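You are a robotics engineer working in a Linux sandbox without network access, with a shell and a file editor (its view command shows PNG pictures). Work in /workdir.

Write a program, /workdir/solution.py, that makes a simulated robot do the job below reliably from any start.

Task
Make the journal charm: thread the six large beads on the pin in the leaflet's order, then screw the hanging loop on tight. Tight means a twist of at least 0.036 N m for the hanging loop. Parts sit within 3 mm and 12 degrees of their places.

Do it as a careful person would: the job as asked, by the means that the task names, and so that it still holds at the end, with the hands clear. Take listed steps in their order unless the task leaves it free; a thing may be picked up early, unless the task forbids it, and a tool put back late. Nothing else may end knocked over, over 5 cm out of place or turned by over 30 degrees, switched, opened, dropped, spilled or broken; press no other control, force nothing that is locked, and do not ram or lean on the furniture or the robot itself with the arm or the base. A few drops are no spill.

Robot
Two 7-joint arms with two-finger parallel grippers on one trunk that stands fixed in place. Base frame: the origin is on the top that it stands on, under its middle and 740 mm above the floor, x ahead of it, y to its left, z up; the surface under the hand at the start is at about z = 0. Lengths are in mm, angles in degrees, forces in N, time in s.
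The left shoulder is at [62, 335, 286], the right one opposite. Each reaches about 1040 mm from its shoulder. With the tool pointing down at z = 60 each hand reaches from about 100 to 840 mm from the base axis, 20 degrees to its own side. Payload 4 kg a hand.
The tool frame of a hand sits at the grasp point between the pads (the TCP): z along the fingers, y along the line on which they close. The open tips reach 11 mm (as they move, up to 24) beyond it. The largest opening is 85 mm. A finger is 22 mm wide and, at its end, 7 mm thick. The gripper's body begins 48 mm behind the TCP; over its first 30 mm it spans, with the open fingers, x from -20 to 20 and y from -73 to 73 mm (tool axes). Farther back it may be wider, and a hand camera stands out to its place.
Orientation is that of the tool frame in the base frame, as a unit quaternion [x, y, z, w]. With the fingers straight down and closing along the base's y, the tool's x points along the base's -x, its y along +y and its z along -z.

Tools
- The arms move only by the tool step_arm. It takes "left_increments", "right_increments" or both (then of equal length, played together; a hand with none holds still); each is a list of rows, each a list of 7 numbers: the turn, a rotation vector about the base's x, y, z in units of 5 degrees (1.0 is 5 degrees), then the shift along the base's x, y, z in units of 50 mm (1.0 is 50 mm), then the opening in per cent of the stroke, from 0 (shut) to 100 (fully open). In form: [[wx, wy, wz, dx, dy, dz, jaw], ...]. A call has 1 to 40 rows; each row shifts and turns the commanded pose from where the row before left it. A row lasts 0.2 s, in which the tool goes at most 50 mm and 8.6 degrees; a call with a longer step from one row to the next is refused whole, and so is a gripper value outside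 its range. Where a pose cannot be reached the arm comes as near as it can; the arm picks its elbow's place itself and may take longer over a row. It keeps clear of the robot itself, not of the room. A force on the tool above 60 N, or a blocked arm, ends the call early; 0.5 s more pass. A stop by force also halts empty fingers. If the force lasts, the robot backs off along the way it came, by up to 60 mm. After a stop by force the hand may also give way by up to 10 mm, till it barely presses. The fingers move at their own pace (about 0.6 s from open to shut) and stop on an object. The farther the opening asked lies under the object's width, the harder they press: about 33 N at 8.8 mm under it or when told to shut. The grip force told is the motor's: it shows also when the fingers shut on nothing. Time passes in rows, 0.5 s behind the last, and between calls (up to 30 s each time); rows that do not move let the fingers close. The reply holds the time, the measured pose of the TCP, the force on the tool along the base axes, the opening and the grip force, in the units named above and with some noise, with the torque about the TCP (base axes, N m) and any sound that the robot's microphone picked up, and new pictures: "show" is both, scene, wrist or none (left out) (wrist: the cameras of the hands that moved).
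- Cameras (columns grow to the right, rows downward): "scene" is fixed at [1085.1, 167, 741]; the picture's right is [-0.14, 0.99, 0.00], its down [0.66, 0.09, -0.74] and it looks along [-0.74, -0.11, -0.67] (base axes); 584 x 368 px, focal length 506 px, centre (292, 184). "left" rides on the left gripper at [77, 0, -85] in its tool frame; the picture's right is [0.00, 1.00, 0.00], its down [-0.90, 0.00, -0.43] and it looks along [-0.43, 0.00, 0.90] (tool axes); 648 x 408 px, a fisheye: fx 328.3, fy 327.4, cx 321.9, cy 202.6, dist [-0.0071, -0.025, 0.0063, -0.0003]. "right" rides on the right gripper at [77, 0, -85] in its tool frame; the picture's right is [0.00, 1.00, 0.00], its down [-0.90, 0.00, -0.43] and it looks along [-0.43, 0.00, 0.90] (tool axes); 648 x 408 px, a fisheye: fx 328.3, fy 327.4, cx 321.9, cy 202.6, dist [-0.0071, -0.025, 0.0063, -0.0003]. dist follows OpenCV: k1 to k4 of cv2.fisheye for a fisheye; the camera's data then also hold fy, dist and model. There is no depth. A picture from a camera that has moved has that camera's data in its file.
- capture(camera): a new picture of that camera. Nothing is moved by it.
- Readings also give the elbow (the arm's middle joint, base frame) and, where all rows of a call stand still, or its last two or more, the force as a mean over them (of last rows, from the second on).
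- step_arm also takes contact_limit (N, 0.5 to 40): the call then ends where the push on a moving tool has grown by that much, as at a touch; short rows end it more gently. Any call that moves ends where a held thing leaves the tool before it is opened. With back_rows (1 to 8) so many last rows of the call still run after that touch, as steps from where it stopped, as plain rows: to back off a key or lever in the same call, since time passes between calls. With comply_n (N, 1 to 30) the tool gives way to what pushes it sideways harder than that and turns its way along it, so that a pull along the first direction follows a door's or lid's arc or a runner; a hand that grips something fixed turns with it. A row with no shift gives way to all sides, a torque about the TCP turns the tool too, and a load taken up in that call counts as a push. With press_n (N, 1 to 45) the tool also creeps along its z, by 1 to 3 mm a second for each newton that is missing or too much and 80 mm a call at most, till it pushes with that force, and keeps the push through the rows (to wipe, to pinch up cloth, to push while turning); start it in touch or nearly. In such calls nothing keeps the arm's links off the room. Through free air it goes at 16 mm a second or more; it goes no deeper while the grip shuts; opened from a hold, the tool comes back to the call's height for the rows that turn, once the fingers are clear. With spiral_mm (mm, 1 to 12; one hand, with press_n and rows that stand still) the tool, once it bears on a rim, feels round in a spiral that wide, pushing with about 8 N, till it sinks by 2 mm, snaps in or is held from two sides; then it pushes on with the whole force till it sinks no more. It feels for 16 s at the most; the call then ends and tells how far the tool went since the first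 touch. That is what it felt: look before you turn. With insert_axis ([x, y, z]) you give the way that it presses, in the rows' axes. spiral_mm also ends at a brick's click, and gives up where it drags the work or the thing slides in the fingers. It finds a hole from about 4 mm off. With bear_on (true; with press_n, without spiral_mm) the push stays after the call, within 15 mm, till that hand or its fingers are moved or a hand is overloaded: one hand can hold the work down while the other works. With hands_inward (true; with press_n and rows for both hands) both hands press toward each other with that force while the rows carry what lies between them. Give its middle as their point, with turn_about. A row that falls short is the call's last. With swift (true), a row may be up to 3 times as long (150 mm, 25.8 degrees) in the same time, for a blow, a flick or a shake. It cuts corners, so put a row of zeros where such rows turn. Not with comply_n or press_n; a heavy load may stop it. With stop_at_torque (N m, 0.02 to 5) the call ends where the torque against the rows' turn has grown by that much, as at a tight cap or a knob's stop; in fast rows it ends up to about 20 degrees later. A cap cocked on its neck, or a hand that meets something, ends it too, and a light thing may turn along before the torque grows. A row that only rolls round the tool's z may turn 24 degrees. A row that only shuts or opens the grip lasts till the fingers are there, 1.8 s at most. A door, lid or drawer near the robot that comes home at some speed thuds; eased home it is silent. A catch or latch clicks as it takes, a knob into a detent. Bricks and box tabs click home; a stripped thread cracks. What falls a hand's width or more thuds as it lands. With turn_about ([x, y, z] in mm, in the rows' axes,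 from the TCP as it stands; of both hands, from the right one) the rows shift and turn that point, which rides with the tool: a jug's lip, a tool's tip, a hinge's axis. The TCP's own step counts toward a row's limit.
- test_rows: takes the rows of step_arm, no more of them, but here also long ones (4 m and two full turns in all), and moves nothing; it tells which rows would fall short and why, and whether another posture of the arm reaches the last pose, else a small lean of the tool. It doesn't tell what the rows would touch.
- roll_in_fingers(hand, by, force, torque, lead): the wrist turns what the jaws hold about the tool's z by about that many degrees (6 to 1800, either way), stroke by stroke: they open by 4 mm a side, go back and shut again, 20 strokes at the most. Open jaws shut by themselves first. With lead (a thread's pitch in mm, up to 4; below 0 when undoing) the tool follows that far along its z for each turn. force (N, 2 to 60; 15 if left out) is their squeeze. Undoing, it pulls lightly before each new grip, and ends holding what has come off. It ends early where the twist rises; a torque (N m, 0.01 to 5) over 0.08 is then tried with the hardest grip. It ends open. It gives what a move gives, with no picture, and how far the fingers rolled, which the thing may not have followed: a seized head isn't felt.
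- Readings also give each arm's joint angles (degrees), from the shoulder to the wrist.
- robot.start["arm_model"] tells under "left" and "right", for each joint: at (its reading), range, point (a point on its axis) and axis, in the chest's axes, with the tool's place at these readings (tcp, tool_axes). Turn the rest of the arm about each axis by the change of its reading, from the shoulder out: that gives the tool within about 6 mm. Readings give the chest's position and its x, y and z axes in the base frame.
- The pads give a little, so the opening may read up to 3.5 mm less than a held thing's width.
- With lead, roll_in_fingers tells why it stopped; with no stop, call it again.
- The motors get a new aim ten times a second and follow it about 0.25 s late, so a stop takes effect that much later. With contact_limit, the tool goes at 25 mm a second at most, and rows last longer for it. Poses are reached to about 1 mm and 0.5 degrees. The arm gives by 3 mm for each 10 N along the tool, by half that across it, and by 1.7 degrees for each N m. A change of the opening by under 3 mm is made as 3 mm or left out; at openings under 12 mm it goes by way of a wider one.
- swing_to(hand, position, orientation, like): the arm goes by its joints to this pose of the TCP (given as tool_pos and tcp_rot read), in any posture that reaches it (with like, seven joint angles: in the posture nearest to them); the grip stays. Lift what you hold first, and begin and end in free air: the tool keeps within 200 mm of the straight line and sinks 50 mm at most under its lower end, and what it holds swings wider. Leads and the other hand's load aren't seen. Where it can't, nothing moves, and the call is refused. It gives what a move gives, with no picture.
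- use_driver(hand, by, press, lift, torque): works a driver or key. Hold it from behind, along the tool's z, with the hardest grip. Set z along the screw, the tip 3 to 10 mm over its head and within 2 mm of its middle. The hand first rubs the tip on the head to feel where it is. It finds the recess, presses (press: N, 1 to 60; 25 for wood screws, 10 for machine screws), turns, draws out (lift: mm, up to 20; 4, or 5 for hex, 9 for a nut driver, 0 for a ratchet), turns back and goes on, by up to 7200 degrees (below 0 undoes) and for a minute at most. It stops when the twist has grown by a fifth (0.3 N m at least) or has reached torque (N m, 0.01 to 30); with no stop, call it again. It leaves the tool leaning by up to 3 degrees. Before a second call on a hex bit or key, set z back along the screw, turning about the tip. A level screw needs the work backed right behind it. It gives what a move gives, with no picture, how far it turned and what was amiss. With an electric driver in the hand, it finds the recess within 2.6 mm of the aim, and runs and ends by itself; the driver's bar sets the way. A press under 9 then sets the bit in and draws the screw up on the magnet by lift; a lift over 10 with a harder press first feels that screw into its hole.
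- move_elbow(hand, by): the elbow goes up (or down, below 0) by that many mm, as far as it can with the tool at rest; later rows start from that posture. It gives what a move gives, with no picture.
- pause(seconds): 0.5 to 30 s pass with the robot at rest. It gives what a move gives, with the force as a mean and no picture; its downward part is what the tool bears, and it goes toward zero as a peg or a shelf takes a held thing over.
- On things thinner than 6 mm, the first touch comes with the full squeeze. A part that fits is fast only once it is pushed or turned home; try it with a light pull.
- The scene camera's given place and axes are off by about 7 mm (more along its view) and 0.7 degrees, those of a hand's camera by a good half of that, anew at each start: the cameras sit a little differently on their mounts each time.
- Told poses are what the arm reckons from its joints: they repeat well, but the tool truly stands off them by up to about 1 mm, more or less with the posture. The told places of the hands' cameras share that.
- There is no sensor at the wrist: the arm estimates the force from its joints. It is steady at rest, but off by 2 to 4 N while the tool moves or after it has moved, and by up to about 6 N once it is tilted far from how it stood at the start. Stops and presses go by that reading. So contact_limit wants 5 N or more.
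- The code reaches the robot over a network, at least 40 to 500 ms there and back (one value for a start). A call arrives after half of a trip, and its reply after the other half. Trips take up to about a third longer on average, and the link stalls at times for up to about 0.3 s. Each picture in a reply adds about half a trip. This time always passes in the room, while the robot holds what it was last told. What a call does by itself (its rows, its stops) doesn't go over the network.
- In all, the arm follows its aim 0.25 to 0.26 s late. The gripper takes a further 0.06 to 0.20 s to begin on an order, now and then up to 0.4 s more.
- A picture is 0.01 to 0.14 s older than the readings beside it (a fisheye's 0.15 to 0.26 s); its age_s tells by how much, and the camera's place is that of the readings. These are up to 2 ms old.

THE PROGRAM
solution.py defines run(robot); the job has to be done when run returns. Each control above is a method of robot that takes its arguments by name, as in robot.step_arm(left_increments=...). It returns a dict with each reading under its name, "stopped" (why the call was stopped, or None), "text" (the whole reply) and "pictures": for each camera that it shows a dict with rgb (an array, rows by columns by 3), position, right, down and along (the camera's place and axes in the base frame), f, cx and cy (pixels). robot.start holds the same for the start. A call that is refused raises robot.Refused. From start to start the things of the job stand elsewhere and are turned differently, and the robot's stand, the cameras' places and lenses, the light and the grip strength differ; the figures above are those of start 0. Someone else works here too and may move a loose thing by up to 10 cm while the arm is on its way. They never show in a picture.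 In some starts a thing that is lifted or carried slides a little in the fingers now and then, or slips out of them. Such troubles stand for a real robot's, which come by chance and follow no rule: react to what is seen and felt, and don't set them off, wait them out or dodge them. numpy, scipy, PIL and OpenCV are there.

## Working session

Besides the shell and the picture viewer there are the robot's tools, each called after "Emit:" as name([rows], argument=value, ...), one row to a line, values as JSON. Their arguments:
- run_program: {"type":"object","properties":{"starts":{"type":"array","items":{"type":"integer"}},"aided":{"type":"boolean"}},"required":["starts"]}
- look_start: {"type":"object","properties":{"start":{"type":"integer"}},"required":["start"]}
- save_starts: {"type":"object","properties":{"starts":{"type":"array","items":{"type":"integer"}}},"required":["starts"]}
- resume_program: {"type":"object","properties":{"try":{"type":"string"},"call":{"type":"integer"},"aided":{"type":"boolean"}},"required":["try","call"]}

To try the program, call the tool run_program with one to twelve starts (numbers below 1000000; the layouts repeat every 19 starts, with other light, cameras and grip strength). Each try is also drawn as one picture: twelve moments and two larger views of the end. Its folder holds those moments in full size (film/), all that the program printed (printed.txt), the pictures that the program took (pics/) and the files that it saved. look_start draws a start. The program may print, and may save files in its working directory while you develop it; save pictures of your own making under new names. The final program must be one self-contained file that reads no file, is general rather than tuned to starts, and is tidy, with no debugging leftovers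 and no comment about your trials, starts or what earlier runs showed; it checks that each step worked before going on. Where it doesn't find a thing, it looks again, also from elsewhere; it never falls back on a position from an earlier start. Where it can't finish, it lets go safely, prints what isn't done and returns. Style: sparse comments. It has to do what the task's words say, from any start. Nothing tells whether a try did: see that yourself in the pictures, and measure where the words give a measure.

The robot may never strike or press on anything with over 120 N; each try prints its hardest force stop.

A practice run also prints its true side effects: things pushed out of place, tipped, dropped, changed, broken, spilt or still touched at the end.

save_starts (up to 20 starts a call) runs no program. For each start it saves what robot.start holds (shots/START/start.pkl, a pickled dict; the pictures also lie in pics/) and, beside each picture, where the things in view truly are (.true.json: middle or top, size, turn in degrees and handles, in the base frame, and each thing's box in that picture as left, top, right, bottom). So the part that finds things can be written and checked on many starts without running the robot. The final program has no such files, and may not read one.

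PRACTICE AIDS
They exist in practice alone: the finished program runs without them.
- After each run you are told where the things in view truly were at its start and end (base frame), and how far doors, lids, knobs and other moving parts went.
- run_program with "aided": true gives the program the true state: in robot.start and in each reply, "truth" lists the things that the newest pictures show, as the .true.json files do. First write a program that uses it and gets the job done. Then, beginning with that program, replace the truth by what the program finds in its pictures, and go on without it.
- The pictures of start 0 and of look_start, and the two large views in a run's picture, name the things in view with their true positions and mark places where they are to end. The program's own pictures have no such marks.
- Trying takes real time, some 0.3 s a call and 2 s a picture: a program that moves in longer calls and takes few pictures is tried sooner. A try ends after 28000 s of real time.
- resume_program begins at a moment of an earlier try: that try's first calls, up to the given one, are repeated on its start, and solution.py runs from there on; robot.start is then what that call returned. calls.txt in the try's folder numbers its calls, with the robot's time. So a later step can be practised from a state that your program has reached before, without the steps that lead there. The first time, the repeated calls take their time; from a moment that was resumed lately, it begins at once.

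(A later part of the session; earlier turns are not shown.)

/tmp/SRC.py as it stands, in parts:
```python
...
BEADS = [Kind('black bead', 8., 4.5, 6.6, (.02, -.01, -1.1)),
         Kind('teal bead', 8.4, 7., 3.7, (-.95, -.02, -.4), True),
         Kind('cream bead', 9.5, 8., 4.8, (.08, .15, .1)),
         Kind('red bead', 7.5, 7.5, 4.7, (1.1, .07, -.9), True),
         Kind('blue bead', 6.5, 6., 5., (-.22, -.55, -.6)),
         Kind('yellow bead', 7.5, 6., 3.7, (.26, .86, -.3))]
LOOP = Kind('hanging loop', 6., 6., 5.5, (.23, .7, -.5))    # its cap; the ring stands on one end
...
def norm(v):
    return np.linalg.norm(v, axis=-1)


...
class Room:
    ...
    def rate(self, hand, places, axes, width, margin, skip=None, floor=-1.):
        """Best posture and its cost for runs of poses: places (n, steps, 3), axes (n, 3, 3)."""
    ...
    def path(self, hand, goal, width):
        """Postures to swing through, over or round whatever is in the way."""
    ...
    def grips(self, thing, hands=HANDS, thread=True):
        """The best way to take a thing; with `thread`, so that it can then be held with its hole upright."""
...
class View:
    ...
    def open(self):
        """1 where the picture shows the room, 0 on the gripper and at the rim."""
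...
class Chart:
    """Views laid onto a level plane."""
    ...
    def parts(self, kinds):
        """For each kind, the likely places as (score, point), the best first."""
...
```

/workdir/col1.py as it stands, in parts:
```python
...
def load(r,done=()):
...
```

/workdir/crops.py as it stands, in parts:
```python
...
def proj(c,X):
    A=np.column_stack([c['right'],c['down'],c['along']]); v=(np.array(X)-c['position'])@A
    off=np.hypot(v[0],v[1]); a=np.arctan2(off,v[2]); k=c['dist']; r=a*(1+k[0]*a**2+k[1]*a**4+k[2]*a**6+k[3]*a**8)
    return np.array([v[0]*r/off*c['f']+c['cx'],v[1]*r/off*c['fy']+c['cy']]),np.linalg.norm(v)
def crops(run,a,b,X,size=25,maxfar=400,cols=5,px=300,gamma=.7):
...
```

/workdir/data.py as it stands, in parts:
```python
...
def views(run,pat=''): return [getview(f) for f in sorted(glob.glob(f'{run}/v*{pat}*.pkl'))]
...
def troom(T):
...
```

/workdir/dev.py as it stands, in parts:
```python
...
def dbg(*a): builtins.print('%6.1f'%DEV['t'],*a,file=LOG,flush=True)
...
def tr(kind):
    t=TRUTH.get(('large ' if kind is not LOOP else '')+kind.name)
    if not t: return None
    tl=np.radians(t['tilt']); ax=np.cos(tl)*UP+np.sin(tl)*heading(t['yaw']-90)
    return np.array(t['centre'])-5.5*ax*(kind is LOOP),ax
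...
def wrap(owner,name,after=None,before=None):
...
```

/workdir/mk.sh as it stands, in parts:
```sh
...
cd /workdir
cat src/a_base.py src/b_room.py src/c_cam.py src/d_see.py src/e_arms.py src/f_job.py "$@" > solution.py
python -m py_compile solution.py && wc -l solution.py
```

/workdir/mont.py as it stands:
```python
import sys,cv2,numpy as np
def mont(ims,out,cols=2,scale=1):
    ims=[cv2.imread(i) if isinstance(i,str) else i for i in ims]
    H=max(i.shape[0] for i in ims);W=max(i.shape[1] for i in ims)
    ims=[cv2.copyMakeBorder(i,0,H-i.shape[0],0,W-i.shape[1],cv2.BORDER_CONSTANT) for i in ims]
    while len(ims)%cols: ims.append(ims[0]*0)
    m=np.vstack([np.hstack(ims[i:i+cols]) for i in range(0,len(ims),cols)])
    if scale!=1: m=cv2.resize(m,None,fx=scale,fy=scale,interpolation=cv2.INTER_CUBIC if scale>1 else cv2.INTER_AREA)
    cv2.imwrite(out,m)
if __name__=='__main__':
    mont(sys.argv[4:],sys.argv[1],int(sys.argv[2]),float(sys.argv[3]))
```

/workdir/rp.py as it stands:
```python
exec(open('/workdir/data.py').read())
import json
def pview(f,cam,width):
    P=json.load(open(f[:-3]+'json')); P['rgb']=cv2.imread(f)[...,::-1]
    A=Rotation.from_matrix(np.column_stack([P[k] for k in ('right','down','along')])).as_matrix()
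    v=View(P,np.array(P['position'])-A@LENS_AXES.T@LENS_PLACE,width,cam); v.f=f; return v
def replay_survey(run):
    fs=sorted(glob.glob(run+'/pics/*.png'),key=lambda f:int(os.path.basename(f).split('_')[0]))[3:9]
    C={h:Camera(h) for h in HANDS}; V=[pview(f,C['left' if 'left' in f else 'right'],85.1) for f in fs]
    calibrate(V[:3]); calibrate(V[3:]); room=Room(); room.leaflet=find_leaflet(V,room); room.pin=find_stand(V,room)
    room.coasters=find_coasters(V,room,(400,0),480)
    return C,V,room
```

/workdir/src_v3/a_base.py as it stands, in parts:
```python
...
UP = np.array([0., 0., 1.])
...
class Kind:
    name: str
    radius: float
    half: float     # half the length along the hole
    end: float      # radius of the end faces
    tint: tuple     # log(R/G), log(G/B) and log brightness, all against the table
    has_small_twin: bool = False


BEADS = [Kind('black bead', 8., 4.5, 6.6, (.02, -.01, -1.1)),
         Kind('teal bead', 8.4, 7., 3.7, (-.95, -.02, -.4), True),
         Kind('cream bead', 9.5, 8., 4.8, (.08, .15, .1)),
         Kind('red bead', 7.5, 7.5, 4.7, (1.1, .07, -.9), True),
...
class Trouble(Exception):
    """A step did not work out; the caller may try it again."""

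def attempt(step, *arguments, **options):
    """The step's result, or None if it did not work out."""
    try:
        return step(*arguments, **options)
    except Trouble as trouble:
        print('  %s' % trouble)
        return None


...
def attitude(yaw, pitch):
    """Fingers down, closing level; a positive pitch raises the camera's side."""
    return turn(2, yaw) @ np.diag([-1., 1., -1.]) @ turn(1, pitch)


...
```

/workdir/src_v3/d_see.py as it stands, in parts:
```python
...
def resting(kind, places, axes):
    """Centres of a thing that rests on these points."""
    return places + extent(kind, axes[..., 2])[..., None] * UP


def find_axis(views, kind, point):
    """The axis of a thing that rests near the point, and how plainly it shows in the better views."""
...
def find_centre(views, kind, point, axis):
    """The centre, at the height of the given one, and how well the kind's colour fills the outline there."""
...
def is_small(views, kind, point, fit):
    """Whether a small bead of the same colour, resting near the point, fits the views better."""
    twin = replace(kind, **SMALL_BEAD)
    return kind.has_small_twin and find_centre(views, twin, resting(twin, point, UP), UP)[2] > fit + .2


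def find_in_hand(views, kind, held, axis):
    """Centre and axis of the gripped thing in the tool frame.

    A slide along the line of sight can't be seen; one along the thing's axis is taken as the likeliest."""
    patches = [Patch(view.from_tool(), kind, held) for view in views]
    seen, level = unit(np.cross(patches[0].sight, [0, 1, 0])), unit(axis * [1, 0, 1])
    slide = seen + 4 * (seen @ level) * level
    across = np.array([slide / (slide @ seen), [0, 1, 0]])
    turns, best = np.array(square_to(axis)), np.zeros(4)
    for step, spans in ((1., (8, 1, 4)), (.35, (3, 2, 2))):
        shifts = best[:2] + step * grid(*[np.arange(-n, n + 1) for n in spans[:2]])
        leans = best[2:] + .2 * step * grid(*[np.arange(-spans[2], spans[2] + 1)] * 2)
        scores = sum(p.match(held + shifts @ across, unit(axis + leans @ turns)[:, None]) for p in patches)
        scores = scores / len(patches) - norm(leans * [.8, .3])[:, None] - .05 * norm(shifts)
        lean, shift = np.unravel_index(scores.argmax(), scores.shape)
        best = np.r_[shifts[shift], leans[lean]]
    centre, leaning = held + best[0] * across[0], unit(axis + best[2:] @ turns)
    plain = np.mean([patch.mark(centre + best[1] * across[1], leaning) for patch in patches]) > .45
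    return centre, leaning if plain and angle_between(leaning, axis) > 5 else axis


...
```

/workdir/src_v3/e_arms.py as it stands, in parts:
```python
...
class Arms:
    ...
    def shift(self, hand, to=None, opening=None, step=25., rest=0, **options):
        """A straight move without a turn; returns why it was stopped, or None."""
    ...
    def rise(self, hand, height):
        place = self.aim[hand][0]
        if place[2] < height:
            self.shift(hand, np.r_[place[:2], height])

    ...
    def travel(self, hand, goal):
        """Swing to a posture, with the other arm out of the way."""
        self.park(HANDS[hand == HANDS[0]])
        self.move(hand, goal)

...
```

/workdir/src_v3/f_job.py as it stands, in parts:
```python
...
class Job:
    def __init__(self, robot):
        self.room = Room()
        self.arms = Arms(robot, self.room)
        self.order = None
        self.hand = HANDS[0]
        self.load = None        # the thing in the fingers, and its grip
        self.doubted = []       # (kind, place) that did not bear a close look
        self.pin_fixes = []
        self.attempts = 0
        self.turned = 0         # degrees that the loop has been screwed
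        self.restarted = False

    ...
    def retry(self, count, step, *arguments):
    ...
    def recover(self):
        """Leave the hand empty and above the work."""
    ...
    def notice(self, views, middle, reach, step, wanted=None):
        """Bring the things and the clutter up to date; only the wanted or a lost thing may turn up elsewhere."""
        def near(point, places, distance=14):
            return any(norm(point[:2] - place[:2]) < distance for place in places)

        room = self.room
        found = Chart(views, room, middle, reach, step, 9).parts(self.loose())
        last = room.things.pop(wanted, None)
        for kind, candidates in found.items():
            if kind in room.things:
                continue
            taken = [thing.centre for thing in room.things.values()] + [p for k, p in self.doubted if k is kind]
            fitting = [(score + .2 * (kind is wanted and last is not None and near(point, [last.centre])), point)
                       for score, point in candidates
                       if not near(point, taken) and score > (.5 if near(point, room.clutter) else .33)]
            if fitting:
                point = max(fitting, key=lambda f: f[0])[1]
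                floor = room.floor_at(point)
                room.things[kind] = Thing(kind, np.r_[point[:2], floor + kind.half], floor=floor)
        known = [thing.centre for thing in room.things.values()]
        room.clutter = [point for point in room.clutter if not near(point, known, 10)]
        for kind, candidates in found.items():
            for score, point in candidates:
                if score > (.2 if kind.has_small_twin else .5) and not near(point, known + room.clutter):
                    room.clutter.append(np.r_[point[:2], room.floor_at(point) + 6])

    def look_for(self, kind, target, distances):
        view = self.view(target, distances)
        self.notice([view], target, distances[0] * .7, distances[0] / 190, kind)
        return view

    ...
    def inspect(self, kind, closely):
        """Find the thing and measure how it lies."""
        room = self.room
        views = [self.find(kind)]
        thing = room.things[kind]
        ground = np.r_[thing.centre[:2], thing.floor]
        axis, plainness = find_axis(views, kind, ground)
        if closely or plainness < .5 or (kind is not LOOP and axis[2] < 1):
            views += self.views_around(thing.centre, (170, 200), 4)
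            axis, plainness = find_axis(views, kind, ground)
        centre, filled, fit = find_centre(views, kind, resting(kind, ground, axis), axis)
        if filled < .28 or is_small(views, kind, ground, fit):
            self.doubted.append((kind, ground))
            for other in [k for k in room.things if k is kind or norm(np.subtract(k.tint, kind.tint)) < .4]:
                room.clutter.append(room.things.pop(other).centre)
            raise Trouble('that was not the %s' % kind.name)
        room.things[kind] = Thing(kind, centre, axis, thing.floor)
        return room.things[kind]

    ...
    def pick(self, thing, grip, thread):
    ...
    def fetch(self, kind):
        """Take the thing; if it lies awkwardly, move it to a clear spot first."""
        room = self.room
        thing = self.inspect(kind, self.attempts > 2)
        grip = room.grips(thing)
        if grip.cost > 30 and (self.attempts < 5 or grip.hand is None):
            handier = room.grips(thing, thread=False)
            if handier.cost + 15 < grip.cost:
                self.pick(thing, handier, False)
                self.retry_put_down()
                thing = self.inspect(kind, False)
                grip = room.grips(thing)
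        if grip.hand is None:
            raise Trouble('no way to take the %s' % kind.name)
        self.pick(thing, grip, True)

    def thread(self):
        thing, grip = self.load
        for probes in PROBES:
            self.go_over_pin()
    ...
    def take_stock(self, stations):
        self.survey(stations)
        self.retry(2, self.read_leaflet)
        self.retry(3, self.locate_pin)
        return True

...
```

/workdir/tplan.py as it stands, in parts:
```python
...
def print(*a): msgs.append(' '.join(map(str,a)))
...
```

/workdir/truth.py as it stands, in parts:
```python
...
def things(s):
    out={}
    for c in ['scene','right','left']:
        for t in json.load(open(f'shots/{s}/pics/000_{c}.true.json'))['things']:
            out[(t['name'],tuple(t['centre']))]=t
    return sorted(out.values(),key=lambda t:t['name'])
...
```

View /workdir/tmp_a.png

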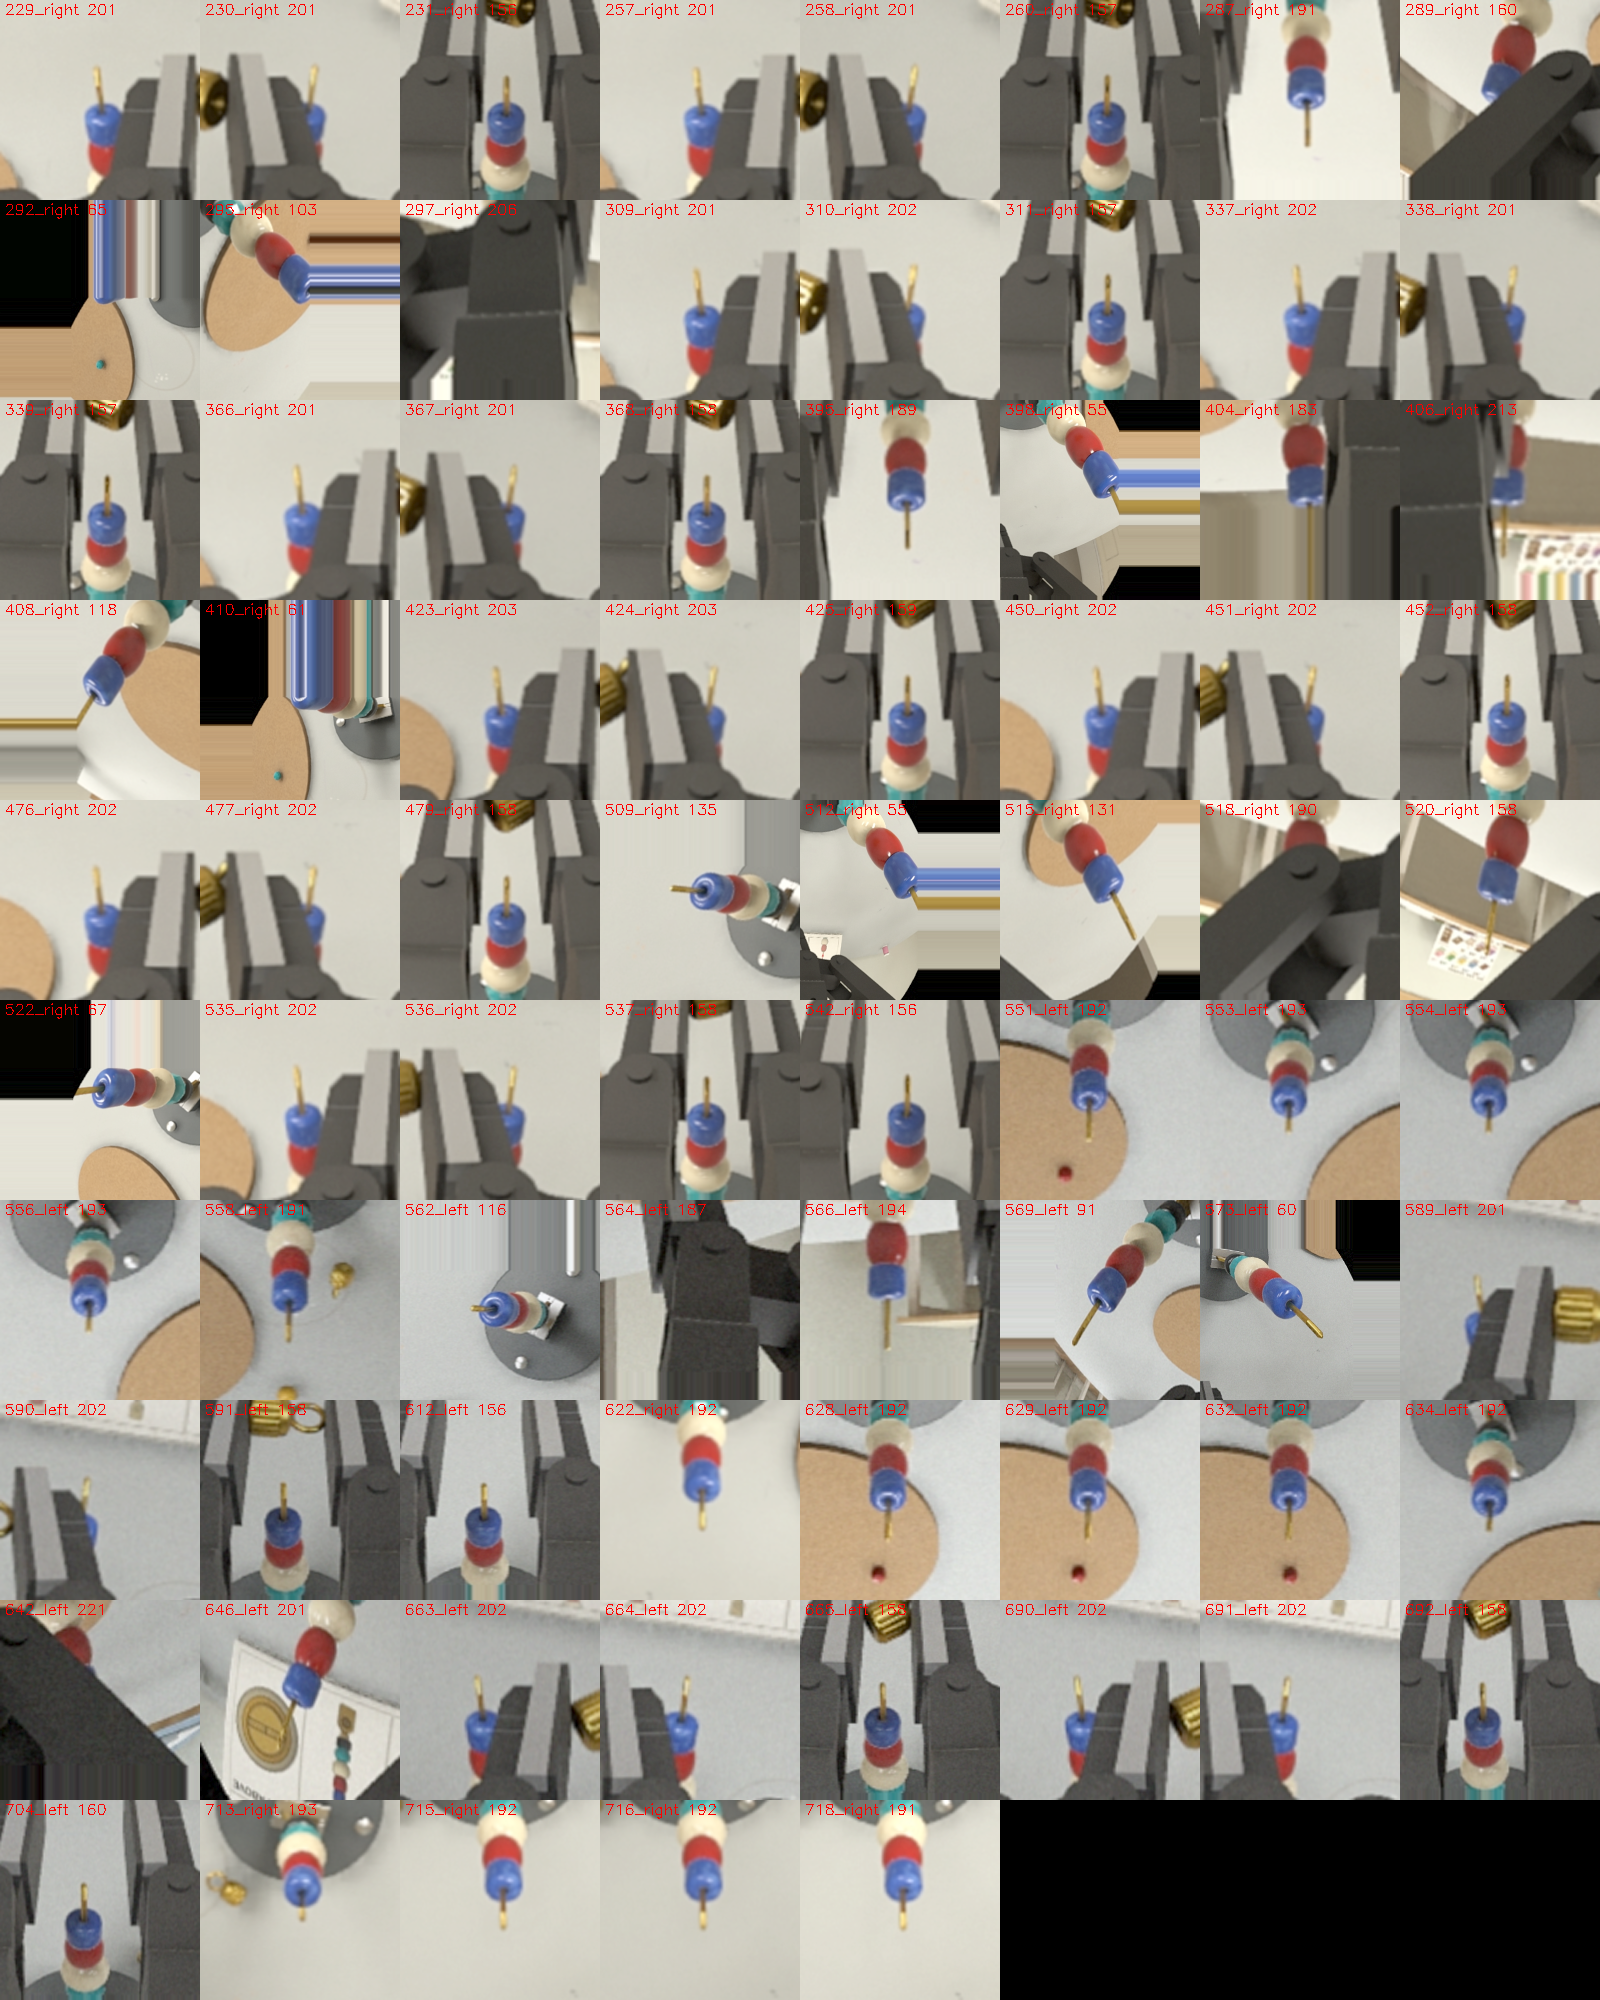

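```bash
cd /workdir; python - <<'E'
import crops,glob,os,json,cv2,numpy as np
from mont import mont
run='runs/029_start200'; X=[500,45,112]
fs=sorted(glob.glob(run+'/pics/*.png'),key=lambda f:int(os.path.basename(f).split('_')[0])); ims=[]
for f in fs:
    n=int(os.path.basename(f).split('_')[0])
    if not 720<n<=1100: continue
    c=json.load(open(f[:-3]+'json')); p,far=crops.proj(c,X)
    if far>215 or not(250<p[0]<400 and 60<p[1]<330): continue
    im=cv2.imread(f); h=int(328*28/far)
    cr=cv2.resize(cv2.getRectSubPix(im,(2*h,2*h),tuple(map(float,p))),(160,160),interpolation=cv2.INTER_CUBIC)
    cr=(255*(cr/255)**.7).astype(np.uint8); cv2.putText(cr,os.path.basename(f)[:-4],(4,14),0,.5,(0,0,255),1); ims.append(cr)
print(len(ims)); mont(ims[:70],'tmp_a.png',10)
E
sed -n 720,1100p runs/029_start200/calls.txt | grep roll
```

```text
44
967 1860.1 s roll_in_fingers
```

View /workdir/tmp_a.png

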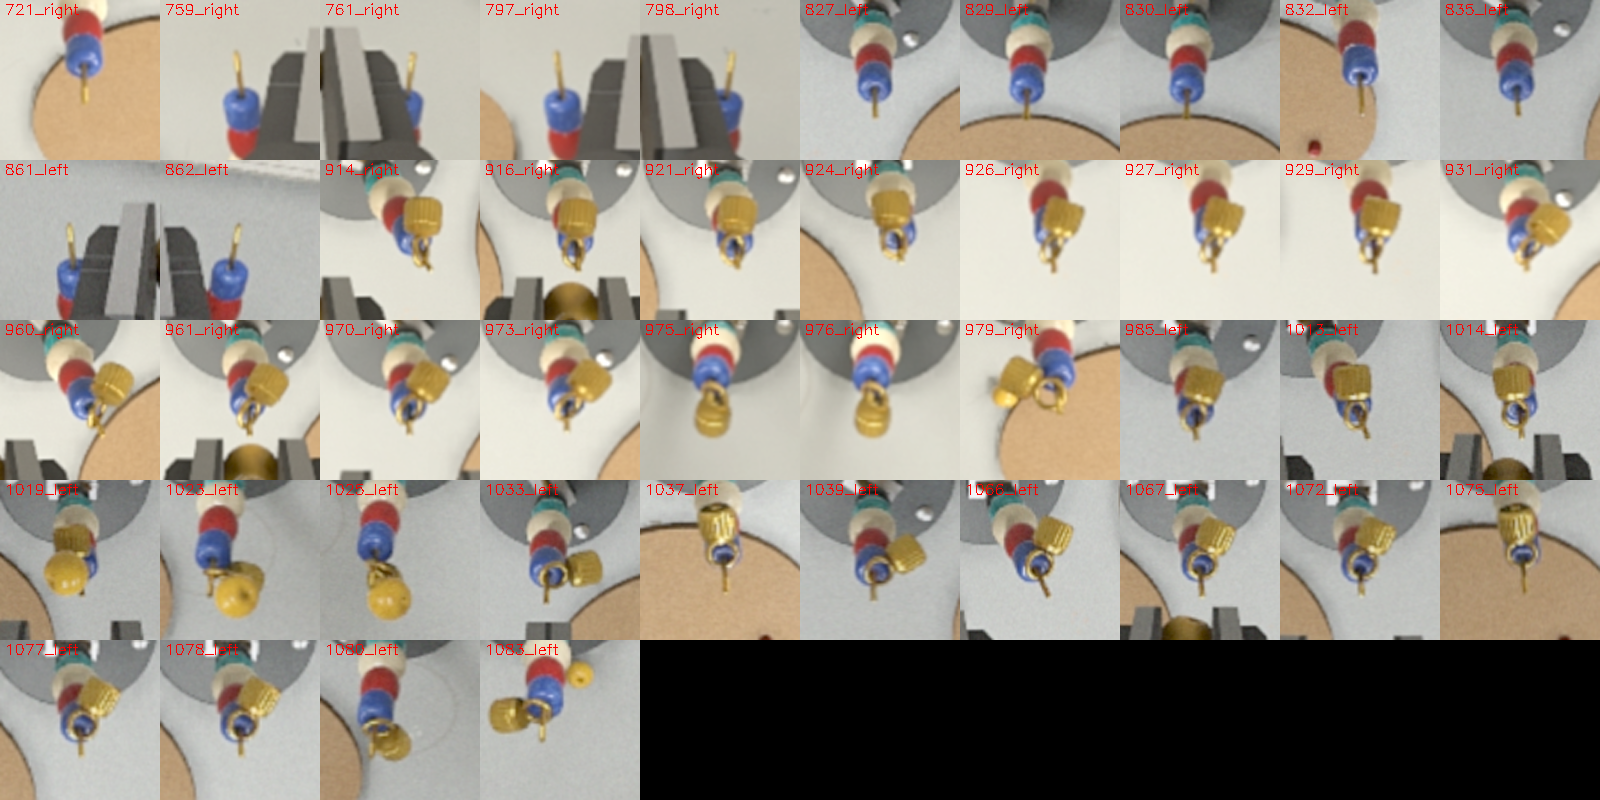

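```bash
cd /workdir; python - <<'E'
import glob,re,collections,numpy as np
W=collections.defaultdict(list)
for f in sorted(glob.glob('runs/*/log.txt')):
    k=None;g=None
    for l in open(f):
        m=re.search(r'=== mount (\w+)',l)
        if m:k=m[1]
        m=re.search(r' aim .* w ([\d.]+) f (\d+)',l)
        if m and k: W[k].append((float(m[1]),int(m[2]),f))
for k,v in W.items():
    a=np.array([x[0] for x in v]); print(k,len(a),np.percentile(a,[0,2,10,50,90,98,100]).round(1),[ (x[0],x[1],x[2][5:-8]) for x in sorted(v)[:3]+sorted(v)[-2:]])
E
cat > t_j.py <<'E'
exec(open('rp.py').read())
import re
Y=BEADS[5]; out=[]
for run in sorted(glob.glob('runs/02[3-8]_*')+glob.glob('runs/01[457]_*'))[int(sys.argv[1])::2]:
    try:
        V=views(run,'_sweep')[:6]
        if len(V)<6: continue
        T=troom(V[-1].truth)
        if Y not in T.things or LOOP not in T.things: continue
        F=Chart(V,T,(400,0),440,2,9).parts([Y,LOOP])
        row=[max([s for s,p in F[k] if norm(p[:2]-T.things[t].centre[:2])<14],default=0) for k in (Y,LOOP) for t in (Y,LOOP)]
        print(run,'yy %.2f yl %.2f ly %.2f ll %.2f'%tuple(row),'joint %.2f'%(row[0]+row[3]-row[1]-row[2]),'yfirst %.2f'%(row[0]-row[1]),T.things[Y].floor,T.things[LOOP].floor)
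    except Exception as e: print(run,e)
E
export OMP_NUM_THREADS=1 OPENBLAS_NUM_THREADS=1; (python t_j.py 0 >/tmp/j0 & python t_j.py 1 >/tmp/j1; wait); cat /tmp/j0 /tmp/j1 | wc -l; cat /tmp/j0 /tmp/j1 | sort -k11 -n | head -6; echo;  cat /tmp/j0 /tmp/j1 | sort -k13 -n | head -6; echo; cat /tmp/j0 /tmp/j1 | sort -k3 -n | head -4;  cat /tmp/j0 /tmp/j1 | sort -k9 -n | head -4
```

```text
black 66 [15.5 15.5 15.5 15.8 16.1 16.1 16.5] [(15.5, 16, '027_start126'), (15.5, 19, '027_start120'), (15.5, 21, '019_start101'), (16.1, 22, '023_start114'), (16.5, 22, '027_start117')]
teal 63 [16.  16.1 16.3 16.8 16.8 16.9 16.9] [(16.0, 16, '027_start125'), (16.0, 20, '015_start37'), (16.3, 18, '028_start130'), (16.9, 18, '027_start118'), (16.9, 18, '028_start132')]
cream 62 [18.2 18.2 18.3 18.5 18.8 18.9 18.9] [(18.2, 18, '023_start110'), (18.2, 18, '028_start130'), (18.2, 19, '027_start124'), (18.9, 20, '019_start102'), (18.9, 25, '028_start119')]
red 61 [14.3 14.3 14.4 14.7 14.8 14.9 15. ] [(14.3, 19, '028_start104'), (14.3, 20, '022_start104'), (14.4, 17, '027_start121'), (14.9, 19, '027_start122'), (15.0, 22, '014_start27')]
blue 62 [12.7 12.7 12.7 12.8 12.9 12.9 13. ] [(12.7, 17, '028_start127'), (12.7, 17, '028_start128'), (12.7, 18, '027_start126'), (12.9, 22, '023_start114'), (13.0, 18, '027_start118')]
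yellow 62 [14.3 14.3 14.3 14.5 14.8 14.9 15. ] [(14.3, 16, '017_start46'), (14.3, 17, '022_start104'), (14.3, 17, '028_start128'), (14.9, 18, '015_start36'), (15.0, 22, '014_start27')]
hanging 61 [11.5 11.5 11.6 12.  12.1 12.2 12.2] [(11.5, 17, '014_start20'), (11.5, 20, '019_start102'), (11.5, 20, '023_start114'), (12.2, 22, '015_start37'), (12.2, 22, '027_start124')]
58
runs/028_start119 yy 0.61 yl 0.38 ly 0.75 ll 0.46 joint -0.07 yfirst 0.23 0.0 0.0
runs/027_start119 yy 0.59 yl 0.37 ly 0.74 ll 0.45 joint -0.06 yfirst 0.22 0.0 0.0
runs/027_start121 yy 0.65 yl 0.53 ly 0.73 ll 0.60 joint -0.00 yfirst 0.12 0.0 0.0
runs/027_start123 yy 0.65 yl 0.44 ly 0.70 ll 0.52 joint 0.03 yfirst 0.21 0.0 6.0
runs/014_start26 yy 0.64 yl 0.58 ly 0.70 ll 0.68 joint 0.04 yfirst 0.05 0.0 0.0
runs/015_start35 yy 0.61 yl 0.48 ly 0.69 ll 0.62 joint 0.05 yfirst 0.13 0.0 0.0

runs/023_start107 yy 0.63 yl 0.61 ly 0.72 ll 0.75 joint 0.06 yfirst 0.02 0.0 0.0
runs/014_start26 yy 0.64 yl 0.58 ly 0.70 ll 0.68 joint 0.04 yfirst 0.05 0.0 0.0
runs/015_start31 yy 0.64 yl 0.56 ly 0.69 ll 0.68 joint 0.06 yfirst 0.07 0.0 0.0
runs/027_start126 yy 0.61 yl 0.53 ly 0.67 ll 0.65 joint 0.06 yfirst 0.08 0.0 0.0
runs/028_start130 yy 0.63 yl 0.54 ly 0.66 ll 0.67 joint 0.09 yfirst 0.09 0.0 0.0
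runs/015_start29 yy 0.66 yl 0.56 ly 0.68 ll 0.79 joint 0.21 yfirst 0.10 0.0 0.0

runs/015_start36 yy 0.58 yl 0.44 ly 0.64 ll 0.64 joint 0.14 yfirst 0.14 0.0 0.0
runs/027_start117 yy 0.58 yl 0.35 ly 0.59 ll 0.42 joint 0.06 yfirst 0.23 0.0 0.0
runs/023_start113 yy 0.59 yl 0.46 ly 0.56 ll 0.56 joint 0.13 yfirst 0.13 0.0 0.0
runs/027_start119 yy 0.59 yl 0.37 ly 0.74 ll 0.45 joint -0.06 yfirst 0.22 0.0 0.0
runs/028_start128 yy 0.78 yl 0.26 ly 0.72 ll 0.34 joint 0.15 yfirst 0.52 0.0 6.0
runs/023_start109 yy 0.66 yl 0.33 ly 0.68 ll 0.41 joint 0.06 yfirst 0.33 0.0 6.0
runs/027_start117 yy 0.58 yl 0.35 ly 0.59 ll 0.42 joint 0.06 yfirst 0.23 0.0 0.0
runs/028_start117 yy 0.59 yl 0.36 ly 0.60 ll 0.42 joint 0.06 yfirst 0.23 0.0 0.0
```

```bash
cd /workdir; grep -h "SLIP" runs/*/log.txt | cut -c1-170; grep -l "held thing left" runs/*/log.txt; grep -B6 -A3 "STOP.*held thing left" runs/028_start131/log.txt | cut -c1-200; grep -B6 -A3 "STOP.*held thing left" runs/02[12]_start104/log.txt runs/028_start10[34]/log.txt | cut -c1-200 | head -40
```

```text
 116.2 !!!! SLIP black bead from [468.3 164.3  95.3] now (array([463., 161.,   5.]), array([0., 0., 1.]))
 220.2 !!!! SLIP teal bead from [591.4 247.6  95.9] now (array([578., 266.,   7.]), array([-0.,  0., -1.]))
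 346.8 !!!! SLIP red bead from [558.3  -5.6  96. ] now (array([559.,  -5.,   8.]), array([0., 0., 1.]))
 515.3 !!!! SLIP hanging loop from [441.6 106.6 159. ] now (array([448.77,  37.45,   6.  ]), array([-0.14, -0.99,  0.  ]))
 160.5 !!!! SLIP teal bead from [465.7  26.  172.1] now (array([428.,  -3.,   7.]), array([0., 0., 1.]))
 247.2 !!!! SLIP cream bead from [460.3  46.  172.7] now (array([ 775., -123.,    9.]), array([-0.37,  0.83, -0.41]))
 122.8 !!!! SLIP black bead from [205.6  99.9 172.3] now (array([205., 100.,  46.]), array([0., 0., 1.]))
 203.0 !!!! SLIP cream bead from [ 306.1 -216.3   96.2] now (array([ 330., -298.,    8.]), array([-0., -0., -1.]))
 326.8 !!!! SLIP red bead from [176.4 127.4 172.6] now (array([ 94., 207.,   8.]), array([ 0.72, -0.69,  0.  ]))
 481.5 !!!! SLIP blue bead from [415.4 -83.4  95.6] now (array([391., -59.,   6.]), array([ 0.,  0., -1.]))
 615.0 !!!! SLIP hanging loop from [345.5 294.1  95.7] now (array([338.83, 291.12,   6.  ]), array([0.94, 0.34, 0.  ]))
 163.1 !!!! SLIP black bead from [ 176.  -278.5  101.2] now (array([ 177., -279.,   11.]), array([0., 0., 1.]))
 301.2 !!!! SLIP teal bead from [254.3 -48.7 133.3] now (array([255., -50.,  57.]), array([0., 0., 1.]))
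 381.6 !!!! SLIP red bead from [149.5 -26.9  95.9] now (array([140., -90.,   8.]), array([0., 0., 1.]))
 479.9 !!!! SLIP blue bead from [233.6 -83.2 172.6] now (array([  73., -199.,    7.]), array([ 0.9 , -0.44,  0.  ]))
 679.2 !!!! SLIP yellow bead from [255.1 -49.2 134.2] now (array([255., -50., 113.]), array([0., 0., 1.]))
 738.6 !!!! SLIP hanging loop from [276.3 -55.7 129.6] now (array([255. , -50. , 127.5]), array([0., 0., 1.]))
 123.6 !!!! SLIP black bead from [255.9   0.6 172.3] now (array([388., 104.,   8.]), array([ 0.95, -0.33,  0.  ]))
 348.3 !!!! SLIP cream bead from [390.6 -90.9  95.7] now (array([307., -97.,  14.]), array([-0., -0., -1.]))
 442.8 !!!! SLIP red bead from [255.   -0.6 172.6] now (array([255.,   0.,  87.]), array([0., 0., 1.]))
 477.1 !!!! SLIP blue bead from [161.6  15.3  96. ] now (array([127.,  89.,   6.]), array([ 0., -0., -1.]))
 115.9 !!!! SLIP black bead from [471.3 137.   95.6] now (array([483., 125.,   5.]), array([0., 0., 1.]))
 217.0 !!!! SLIP teal bead from [516.3 153.3 101.5] now (array([ 929.,  485., -732.]), array([-0.1 , -0.83,  0.54]))
runs/019_start103/log.txt
runs/022_start103/log.txt
runs/022_start104/log.txt
runs/028_start131/log.txt
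 357.4   look 58 hanging_measure_from_above right [ 569.7 -122.8   70.4]
 357.4   centre [ 567.97 -116.67    6.  ] 0.69 3.48
 357.4 above [ 567.97 -116.67    6.  ] 0.0 ERR [0.39 0.01 0.  ] ang 1 true axis [ 0.26 -0.97  0.  ]
 361.1   look 59 hanging_pick right [ 569.8 -122.4   25.3]
 361.1   centre [ 567.82 -116.52    6.  ] 0.52 3.36
 364.4 picked w 12.0 sq 20 [-6.08  0.   19.31]
 371.3   STOP stopped (right hand): the held thing left the tool; the commanded pose is now the measured one
 371.3   SOUND heard: thud
 371.3 ##   stopped (right hand): the held thing left the tool; the commanded pose is now the measured one
 371.3 ##   the hanging loop is not in the fingers
runs/022_start104/log.txt- 378.5   look 53 hanging_measure_from_above right [299.8  23.3  76.9]
runs/022_start104/log.txt- 378.5   centre [296.53  28.9   12.  ] 0.47 3.12
runs/022_start104/log.txt- 378.5 above [296.53  28.9   12.  ] 6.0 ERR [1.28 0.88 0.  ] ang 0 true axis [ 0.68 -0.73  0.  ]
runs/022_start104/log.txt- 382.9   look 54 hanging_pick right [300.7  24.6  31.5]
runs/022_start104/log.txt- 382.9   centre [295.93  28.75  12.  ] 0.21 2.80
runs/022_start104/log.txt- 386.5 picked w 11.9 [-5.93  0.   19.52]
runs/022_start104/log.txt: 390.1   STOP stopped (right hand): the held thing left the tool; the commanded pose is now the measured one
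runs/022_start104/log.txt- 390.1 ##   stopped (right hand): the held thing left the tool; the commanded pose is now the measured one
runs/022_start104/log.txt- 390.1 ##   the hanging loop is not in the fingers
runs/022_start104/log.txt- 390.1 === mount hanging loop
```

```bash
cd /workdir; python crops.py runs/029_start200 1085 1300 "[500,45,12]" 55 300 4 400
```

```text
(no output)
```

View /workdir/tmp_a.png

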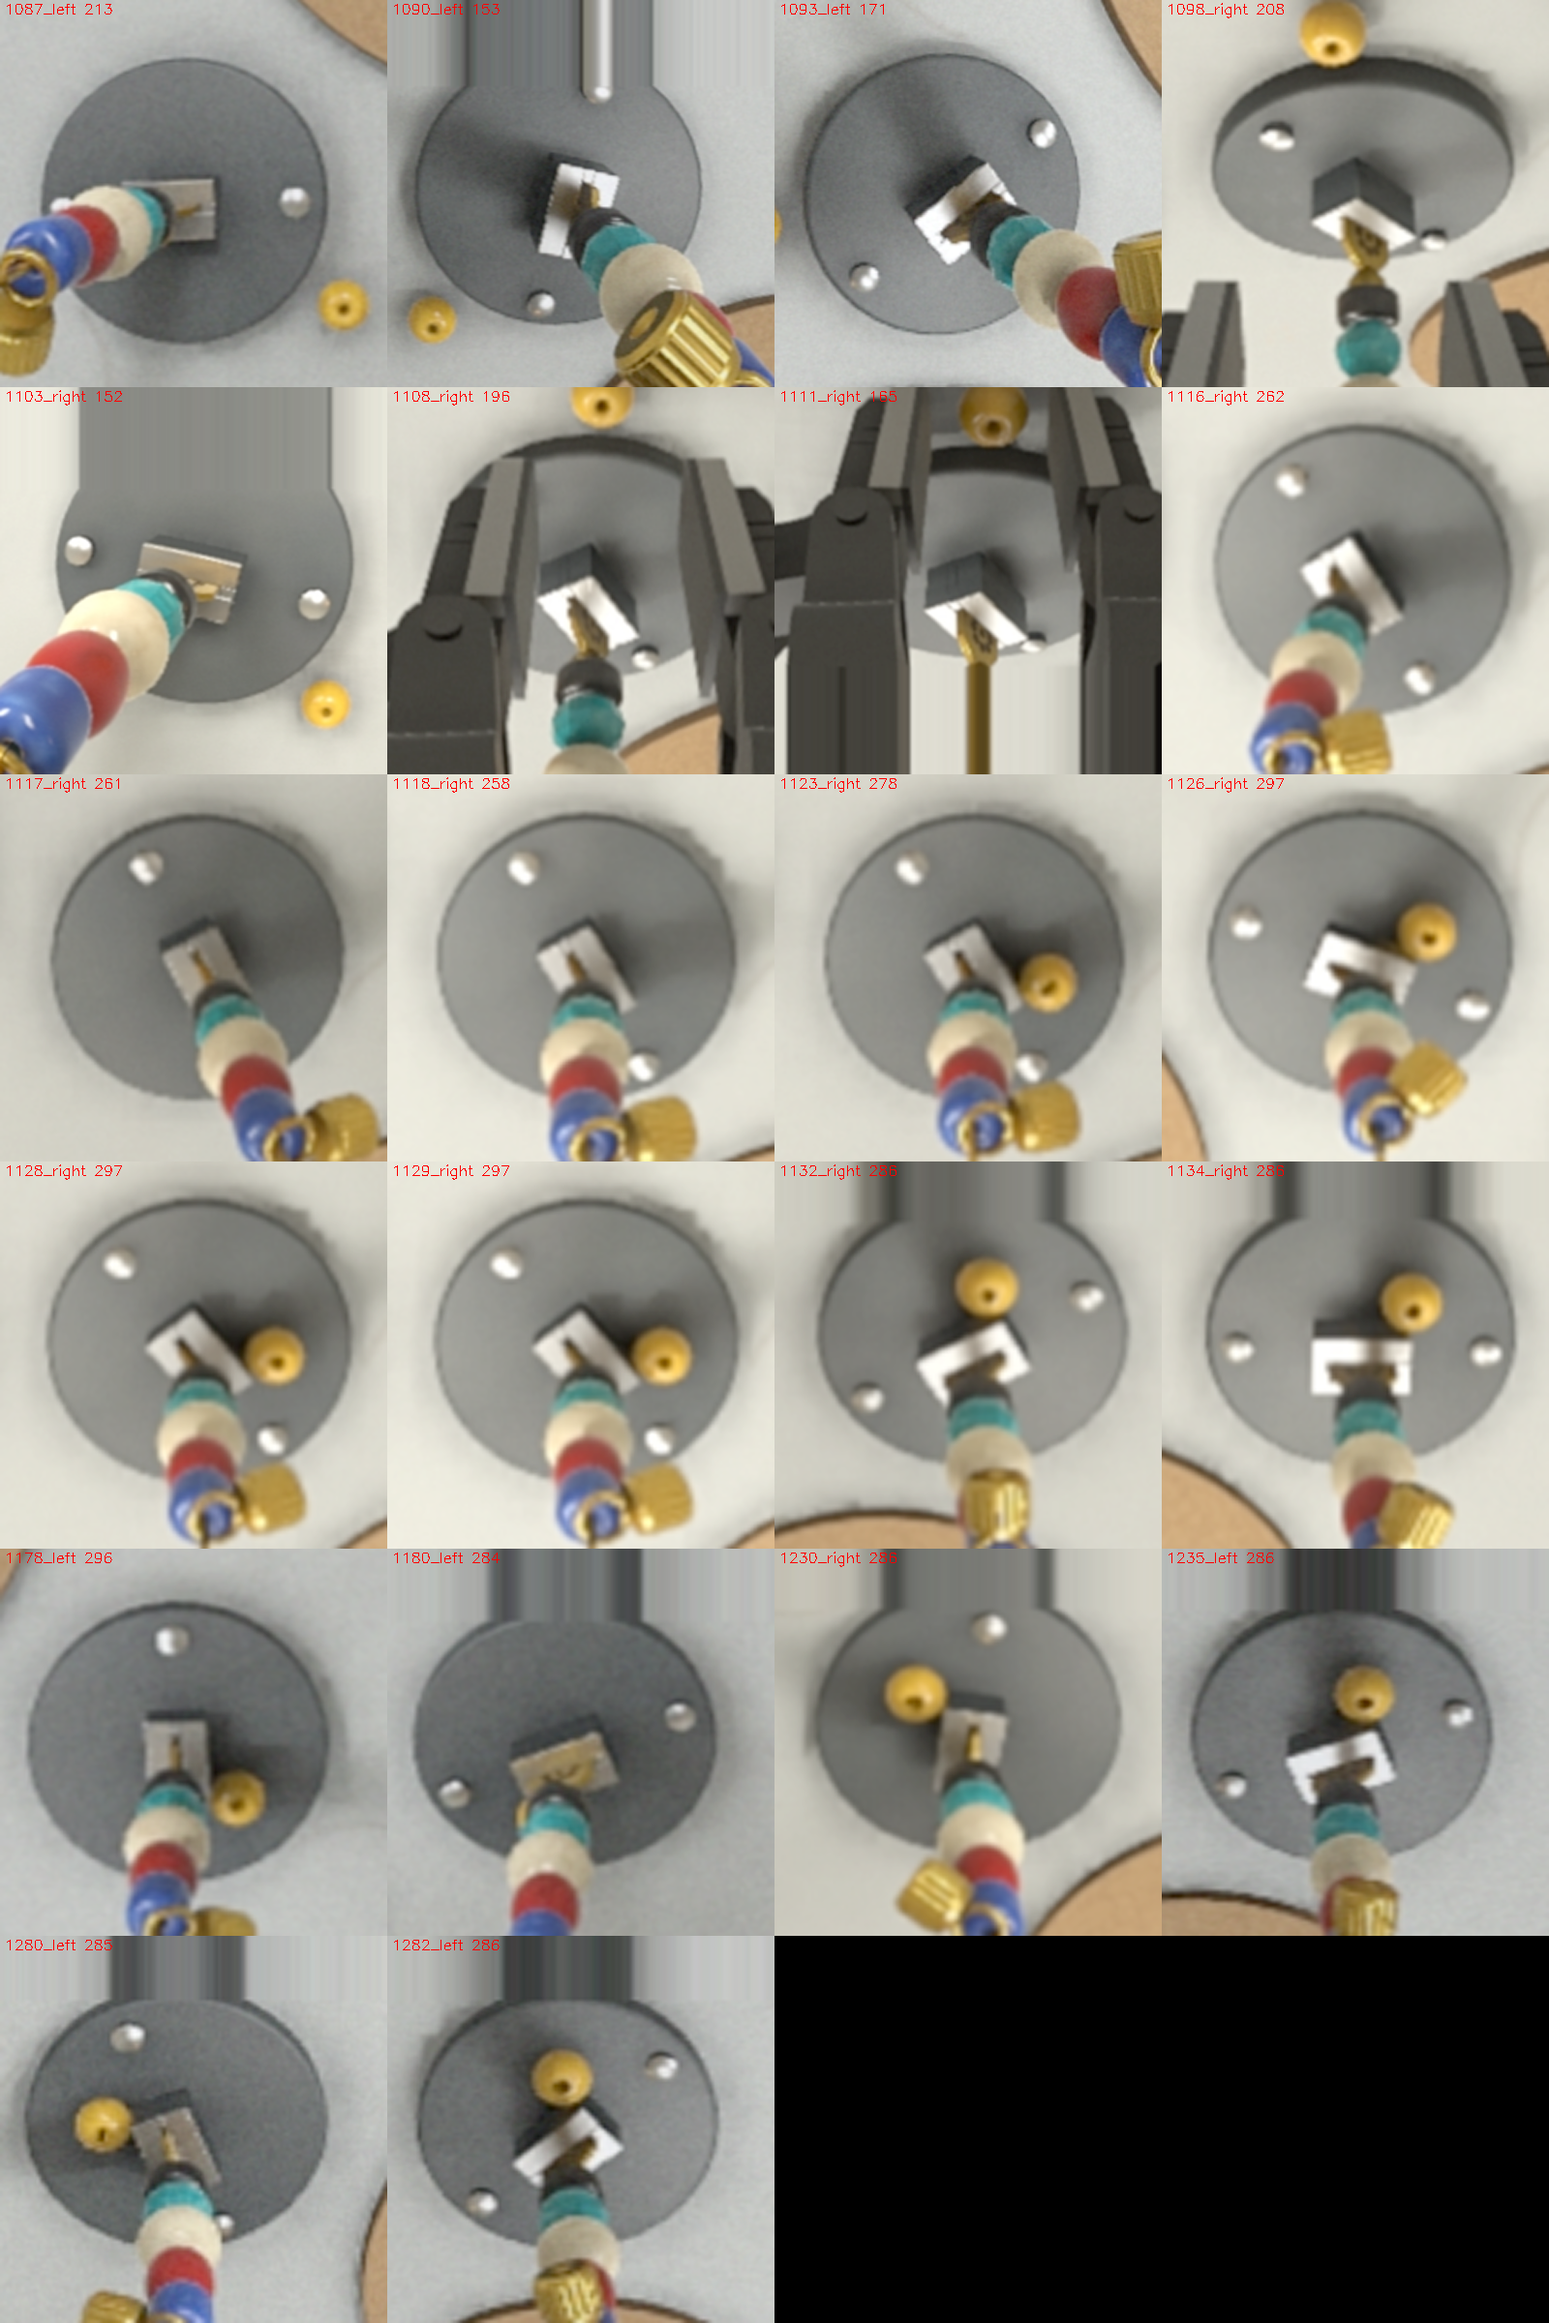

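```bash
cd /workdir; python - <<'E'
def sub(f,a,b):
    s=open(f).read(); assert s.count(a)==1,(f,a,s.count(a)); open(f,'w').write(s.replace(a,b))
sub('src/a_base.py','''    has_small_twin: bool = False

''','''    has_small_twin: bool = False

    def resembles(self, other):
        return norm(np.subtract(self.tint, other.tint)) < .4

''')
sub('src/a_base.py','''def attempt(step''','''class Defeat(Exception):
    """Trying again would not help."""


def attempt(step''')
sub('src/d_see.py','''def find_in_hand(''','''def is_loop(views, kind, point, fit):
    """Whether what was taken for a bead of the loop's colour is the loop, which fits the views about as well."""
    if kind is LOOP or not kind.resembles(LOOP):
        return False
    axis, _ = find_axis(views, LOOP, point)
    return find_centre(views, LOOP, resting(LOOP, point, axis), axis)[2] > fit - .25


def find_in_hand(''')
sub('src/f_job.py','''                       if not near(point, taken) and score > (.5 if near(point, room.clutter) else .33)]''',
'''                       if score > (.5 if kind.has_small_twin and near(point, room.clutter) else .33)
                       and not near(point, taken)]''')
sub('src/f_job.py','''    def look_for(self''','''    def forget(self, kind):
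        """No longer trust which is which among the things of this colour."""
        for other in [k for k in self.room.things if k.resembles(kind)]:
            self.room.clutter.append(self.room.things.pop(other).centre)

    def look_for(self''')
sub('src/f_job.py','''        self.doubted = []
        raise Trouble('the %s was not found' % kind.name)''','''        self.doubted = []
        self.forget(kind)
        self.vain_searches += 1
        raise (Trouble if self.vain_searches < 4 else Defeat)('the %s was not found' % kind.name)''')
sub('src/f_job.py','''        if filled < .28 or is_small(views, kind, ground, fit):
            self.doubted.append((kind, ground))
            for other in [k for k in room.things if k is kind or norm(np.subtract(k.tint, kind.tint)) < .4]:
                room.clutter.append(room.things.pop(other).centre)
''','''        if filled < .28 or is_small(views, kind, ground, fit) or is_loop(views, kind, ground, fit):
            self.doubted.append((kind, ground))
            self.forget(kind)
''')
sub('src/f_job.py','''        self.attempts = 0
        self.turned = 0 ''','''        self.attempts = 0
        self.vain_searches = 0
        self.turned = 0 ''')
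sub('src/f_job.py','''        self.attempts = 0
        self.retry(10''','''        self.attempts = self.vain_searches = 0
        self.retry(10''')
sub('src/f_job.py','''        self.pick(thing, grip, True)
''','''        self.pick(thing, grip, True)
        width = self.arms.width(self.hand)
        if abs(width - 2 * kind.radius) > 2.2:
            raise Trouble('the fingers hold %.0f mm, which is not the width of the %s' % (width, kind.name))
''')
sub('src/f_job.py','''    except Trouble as trouble:
        left =''','''    except (Trouble, Defeat) as trouble:
        left =''')
E
cat > exp.py <<'E'


def _il(views,kind,point,fit):
    axis,_=find_axis(views,LOOP,point); l=find_centre(views,LOOP,resting(LOOP,point,axis),axis)[2]
    Y=BEADS[5]; axis,pl=find_axis(views,Y,point); y=find_centre(views,Y,resting(Y,point,axis),axis)[2]
    builtins.print('DFIT',kind.name,len(views),'%.2f'%(l-y),'plain %.2f'%pl,tr(kind),file=LOG,flush=True)
wrap(globals(),'is_loop',lambda r,views,kind,point,fit:kind.resembles(LOOP) and (_il(views,kind,point,fit),len(views)>1 and _il(views[:1],kind,point,fit)))
def work(j):
    j.take_stock(3); rng=np.random.default_rng(int(j.room.pin.sum()*10))
    for n,kind in enumerate([BEADS[5],BEADS[5],BEADS[5],BEADS[5],LOOP,LOOP]):
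        DEV['kind']=kind.name.split()[0]; dbg('=== mount',kind.name)
        try:
            thing=j.retry(3,j.inspect,kind,True); grip=j.room.grips(thing,thread=False)
            j.pick(thing,grip,False); a,h=j.arms,j.hand
            for _ in range(200):
                c=j.room.coasters[rng.integers(2)]+rng.uniform(-75,75,2)
                R=attitude(rng.uniform(0,360),rng.uniform(35,60)); p=np.r_[c,52.]
                q,cost=j.room.rate(h,np.array([[p+40*UP,p]]),R[None],30,5)
                if np.isfinite(cost[0]): break
            a.travel(h,q[0]); a.shift(h,p); a.shift(h,opening=30,rest=6); j.load=None; a.rise(h,110)
        except Trouble as t: print('exp',t); j.recover()
    j.retry(3,j.inspect,BEADS[5],True); j.retry(3,j.inspect,LOOP,True)
Job.work=work
E
./mk.sh dev.py exp.py; python - <<'E'
import os;os.chdir('/workdir')
exec(open('data.py').read())
K=BEADS+[LOOP]; print([(a.name,b.name) for a in K for b in K if a is not b and a.resembles(b)])
E
```

```text
1678 solution.py
[('yellow bead', 'hanging loop'), ('hanging loop', 'yellow bead')]
```

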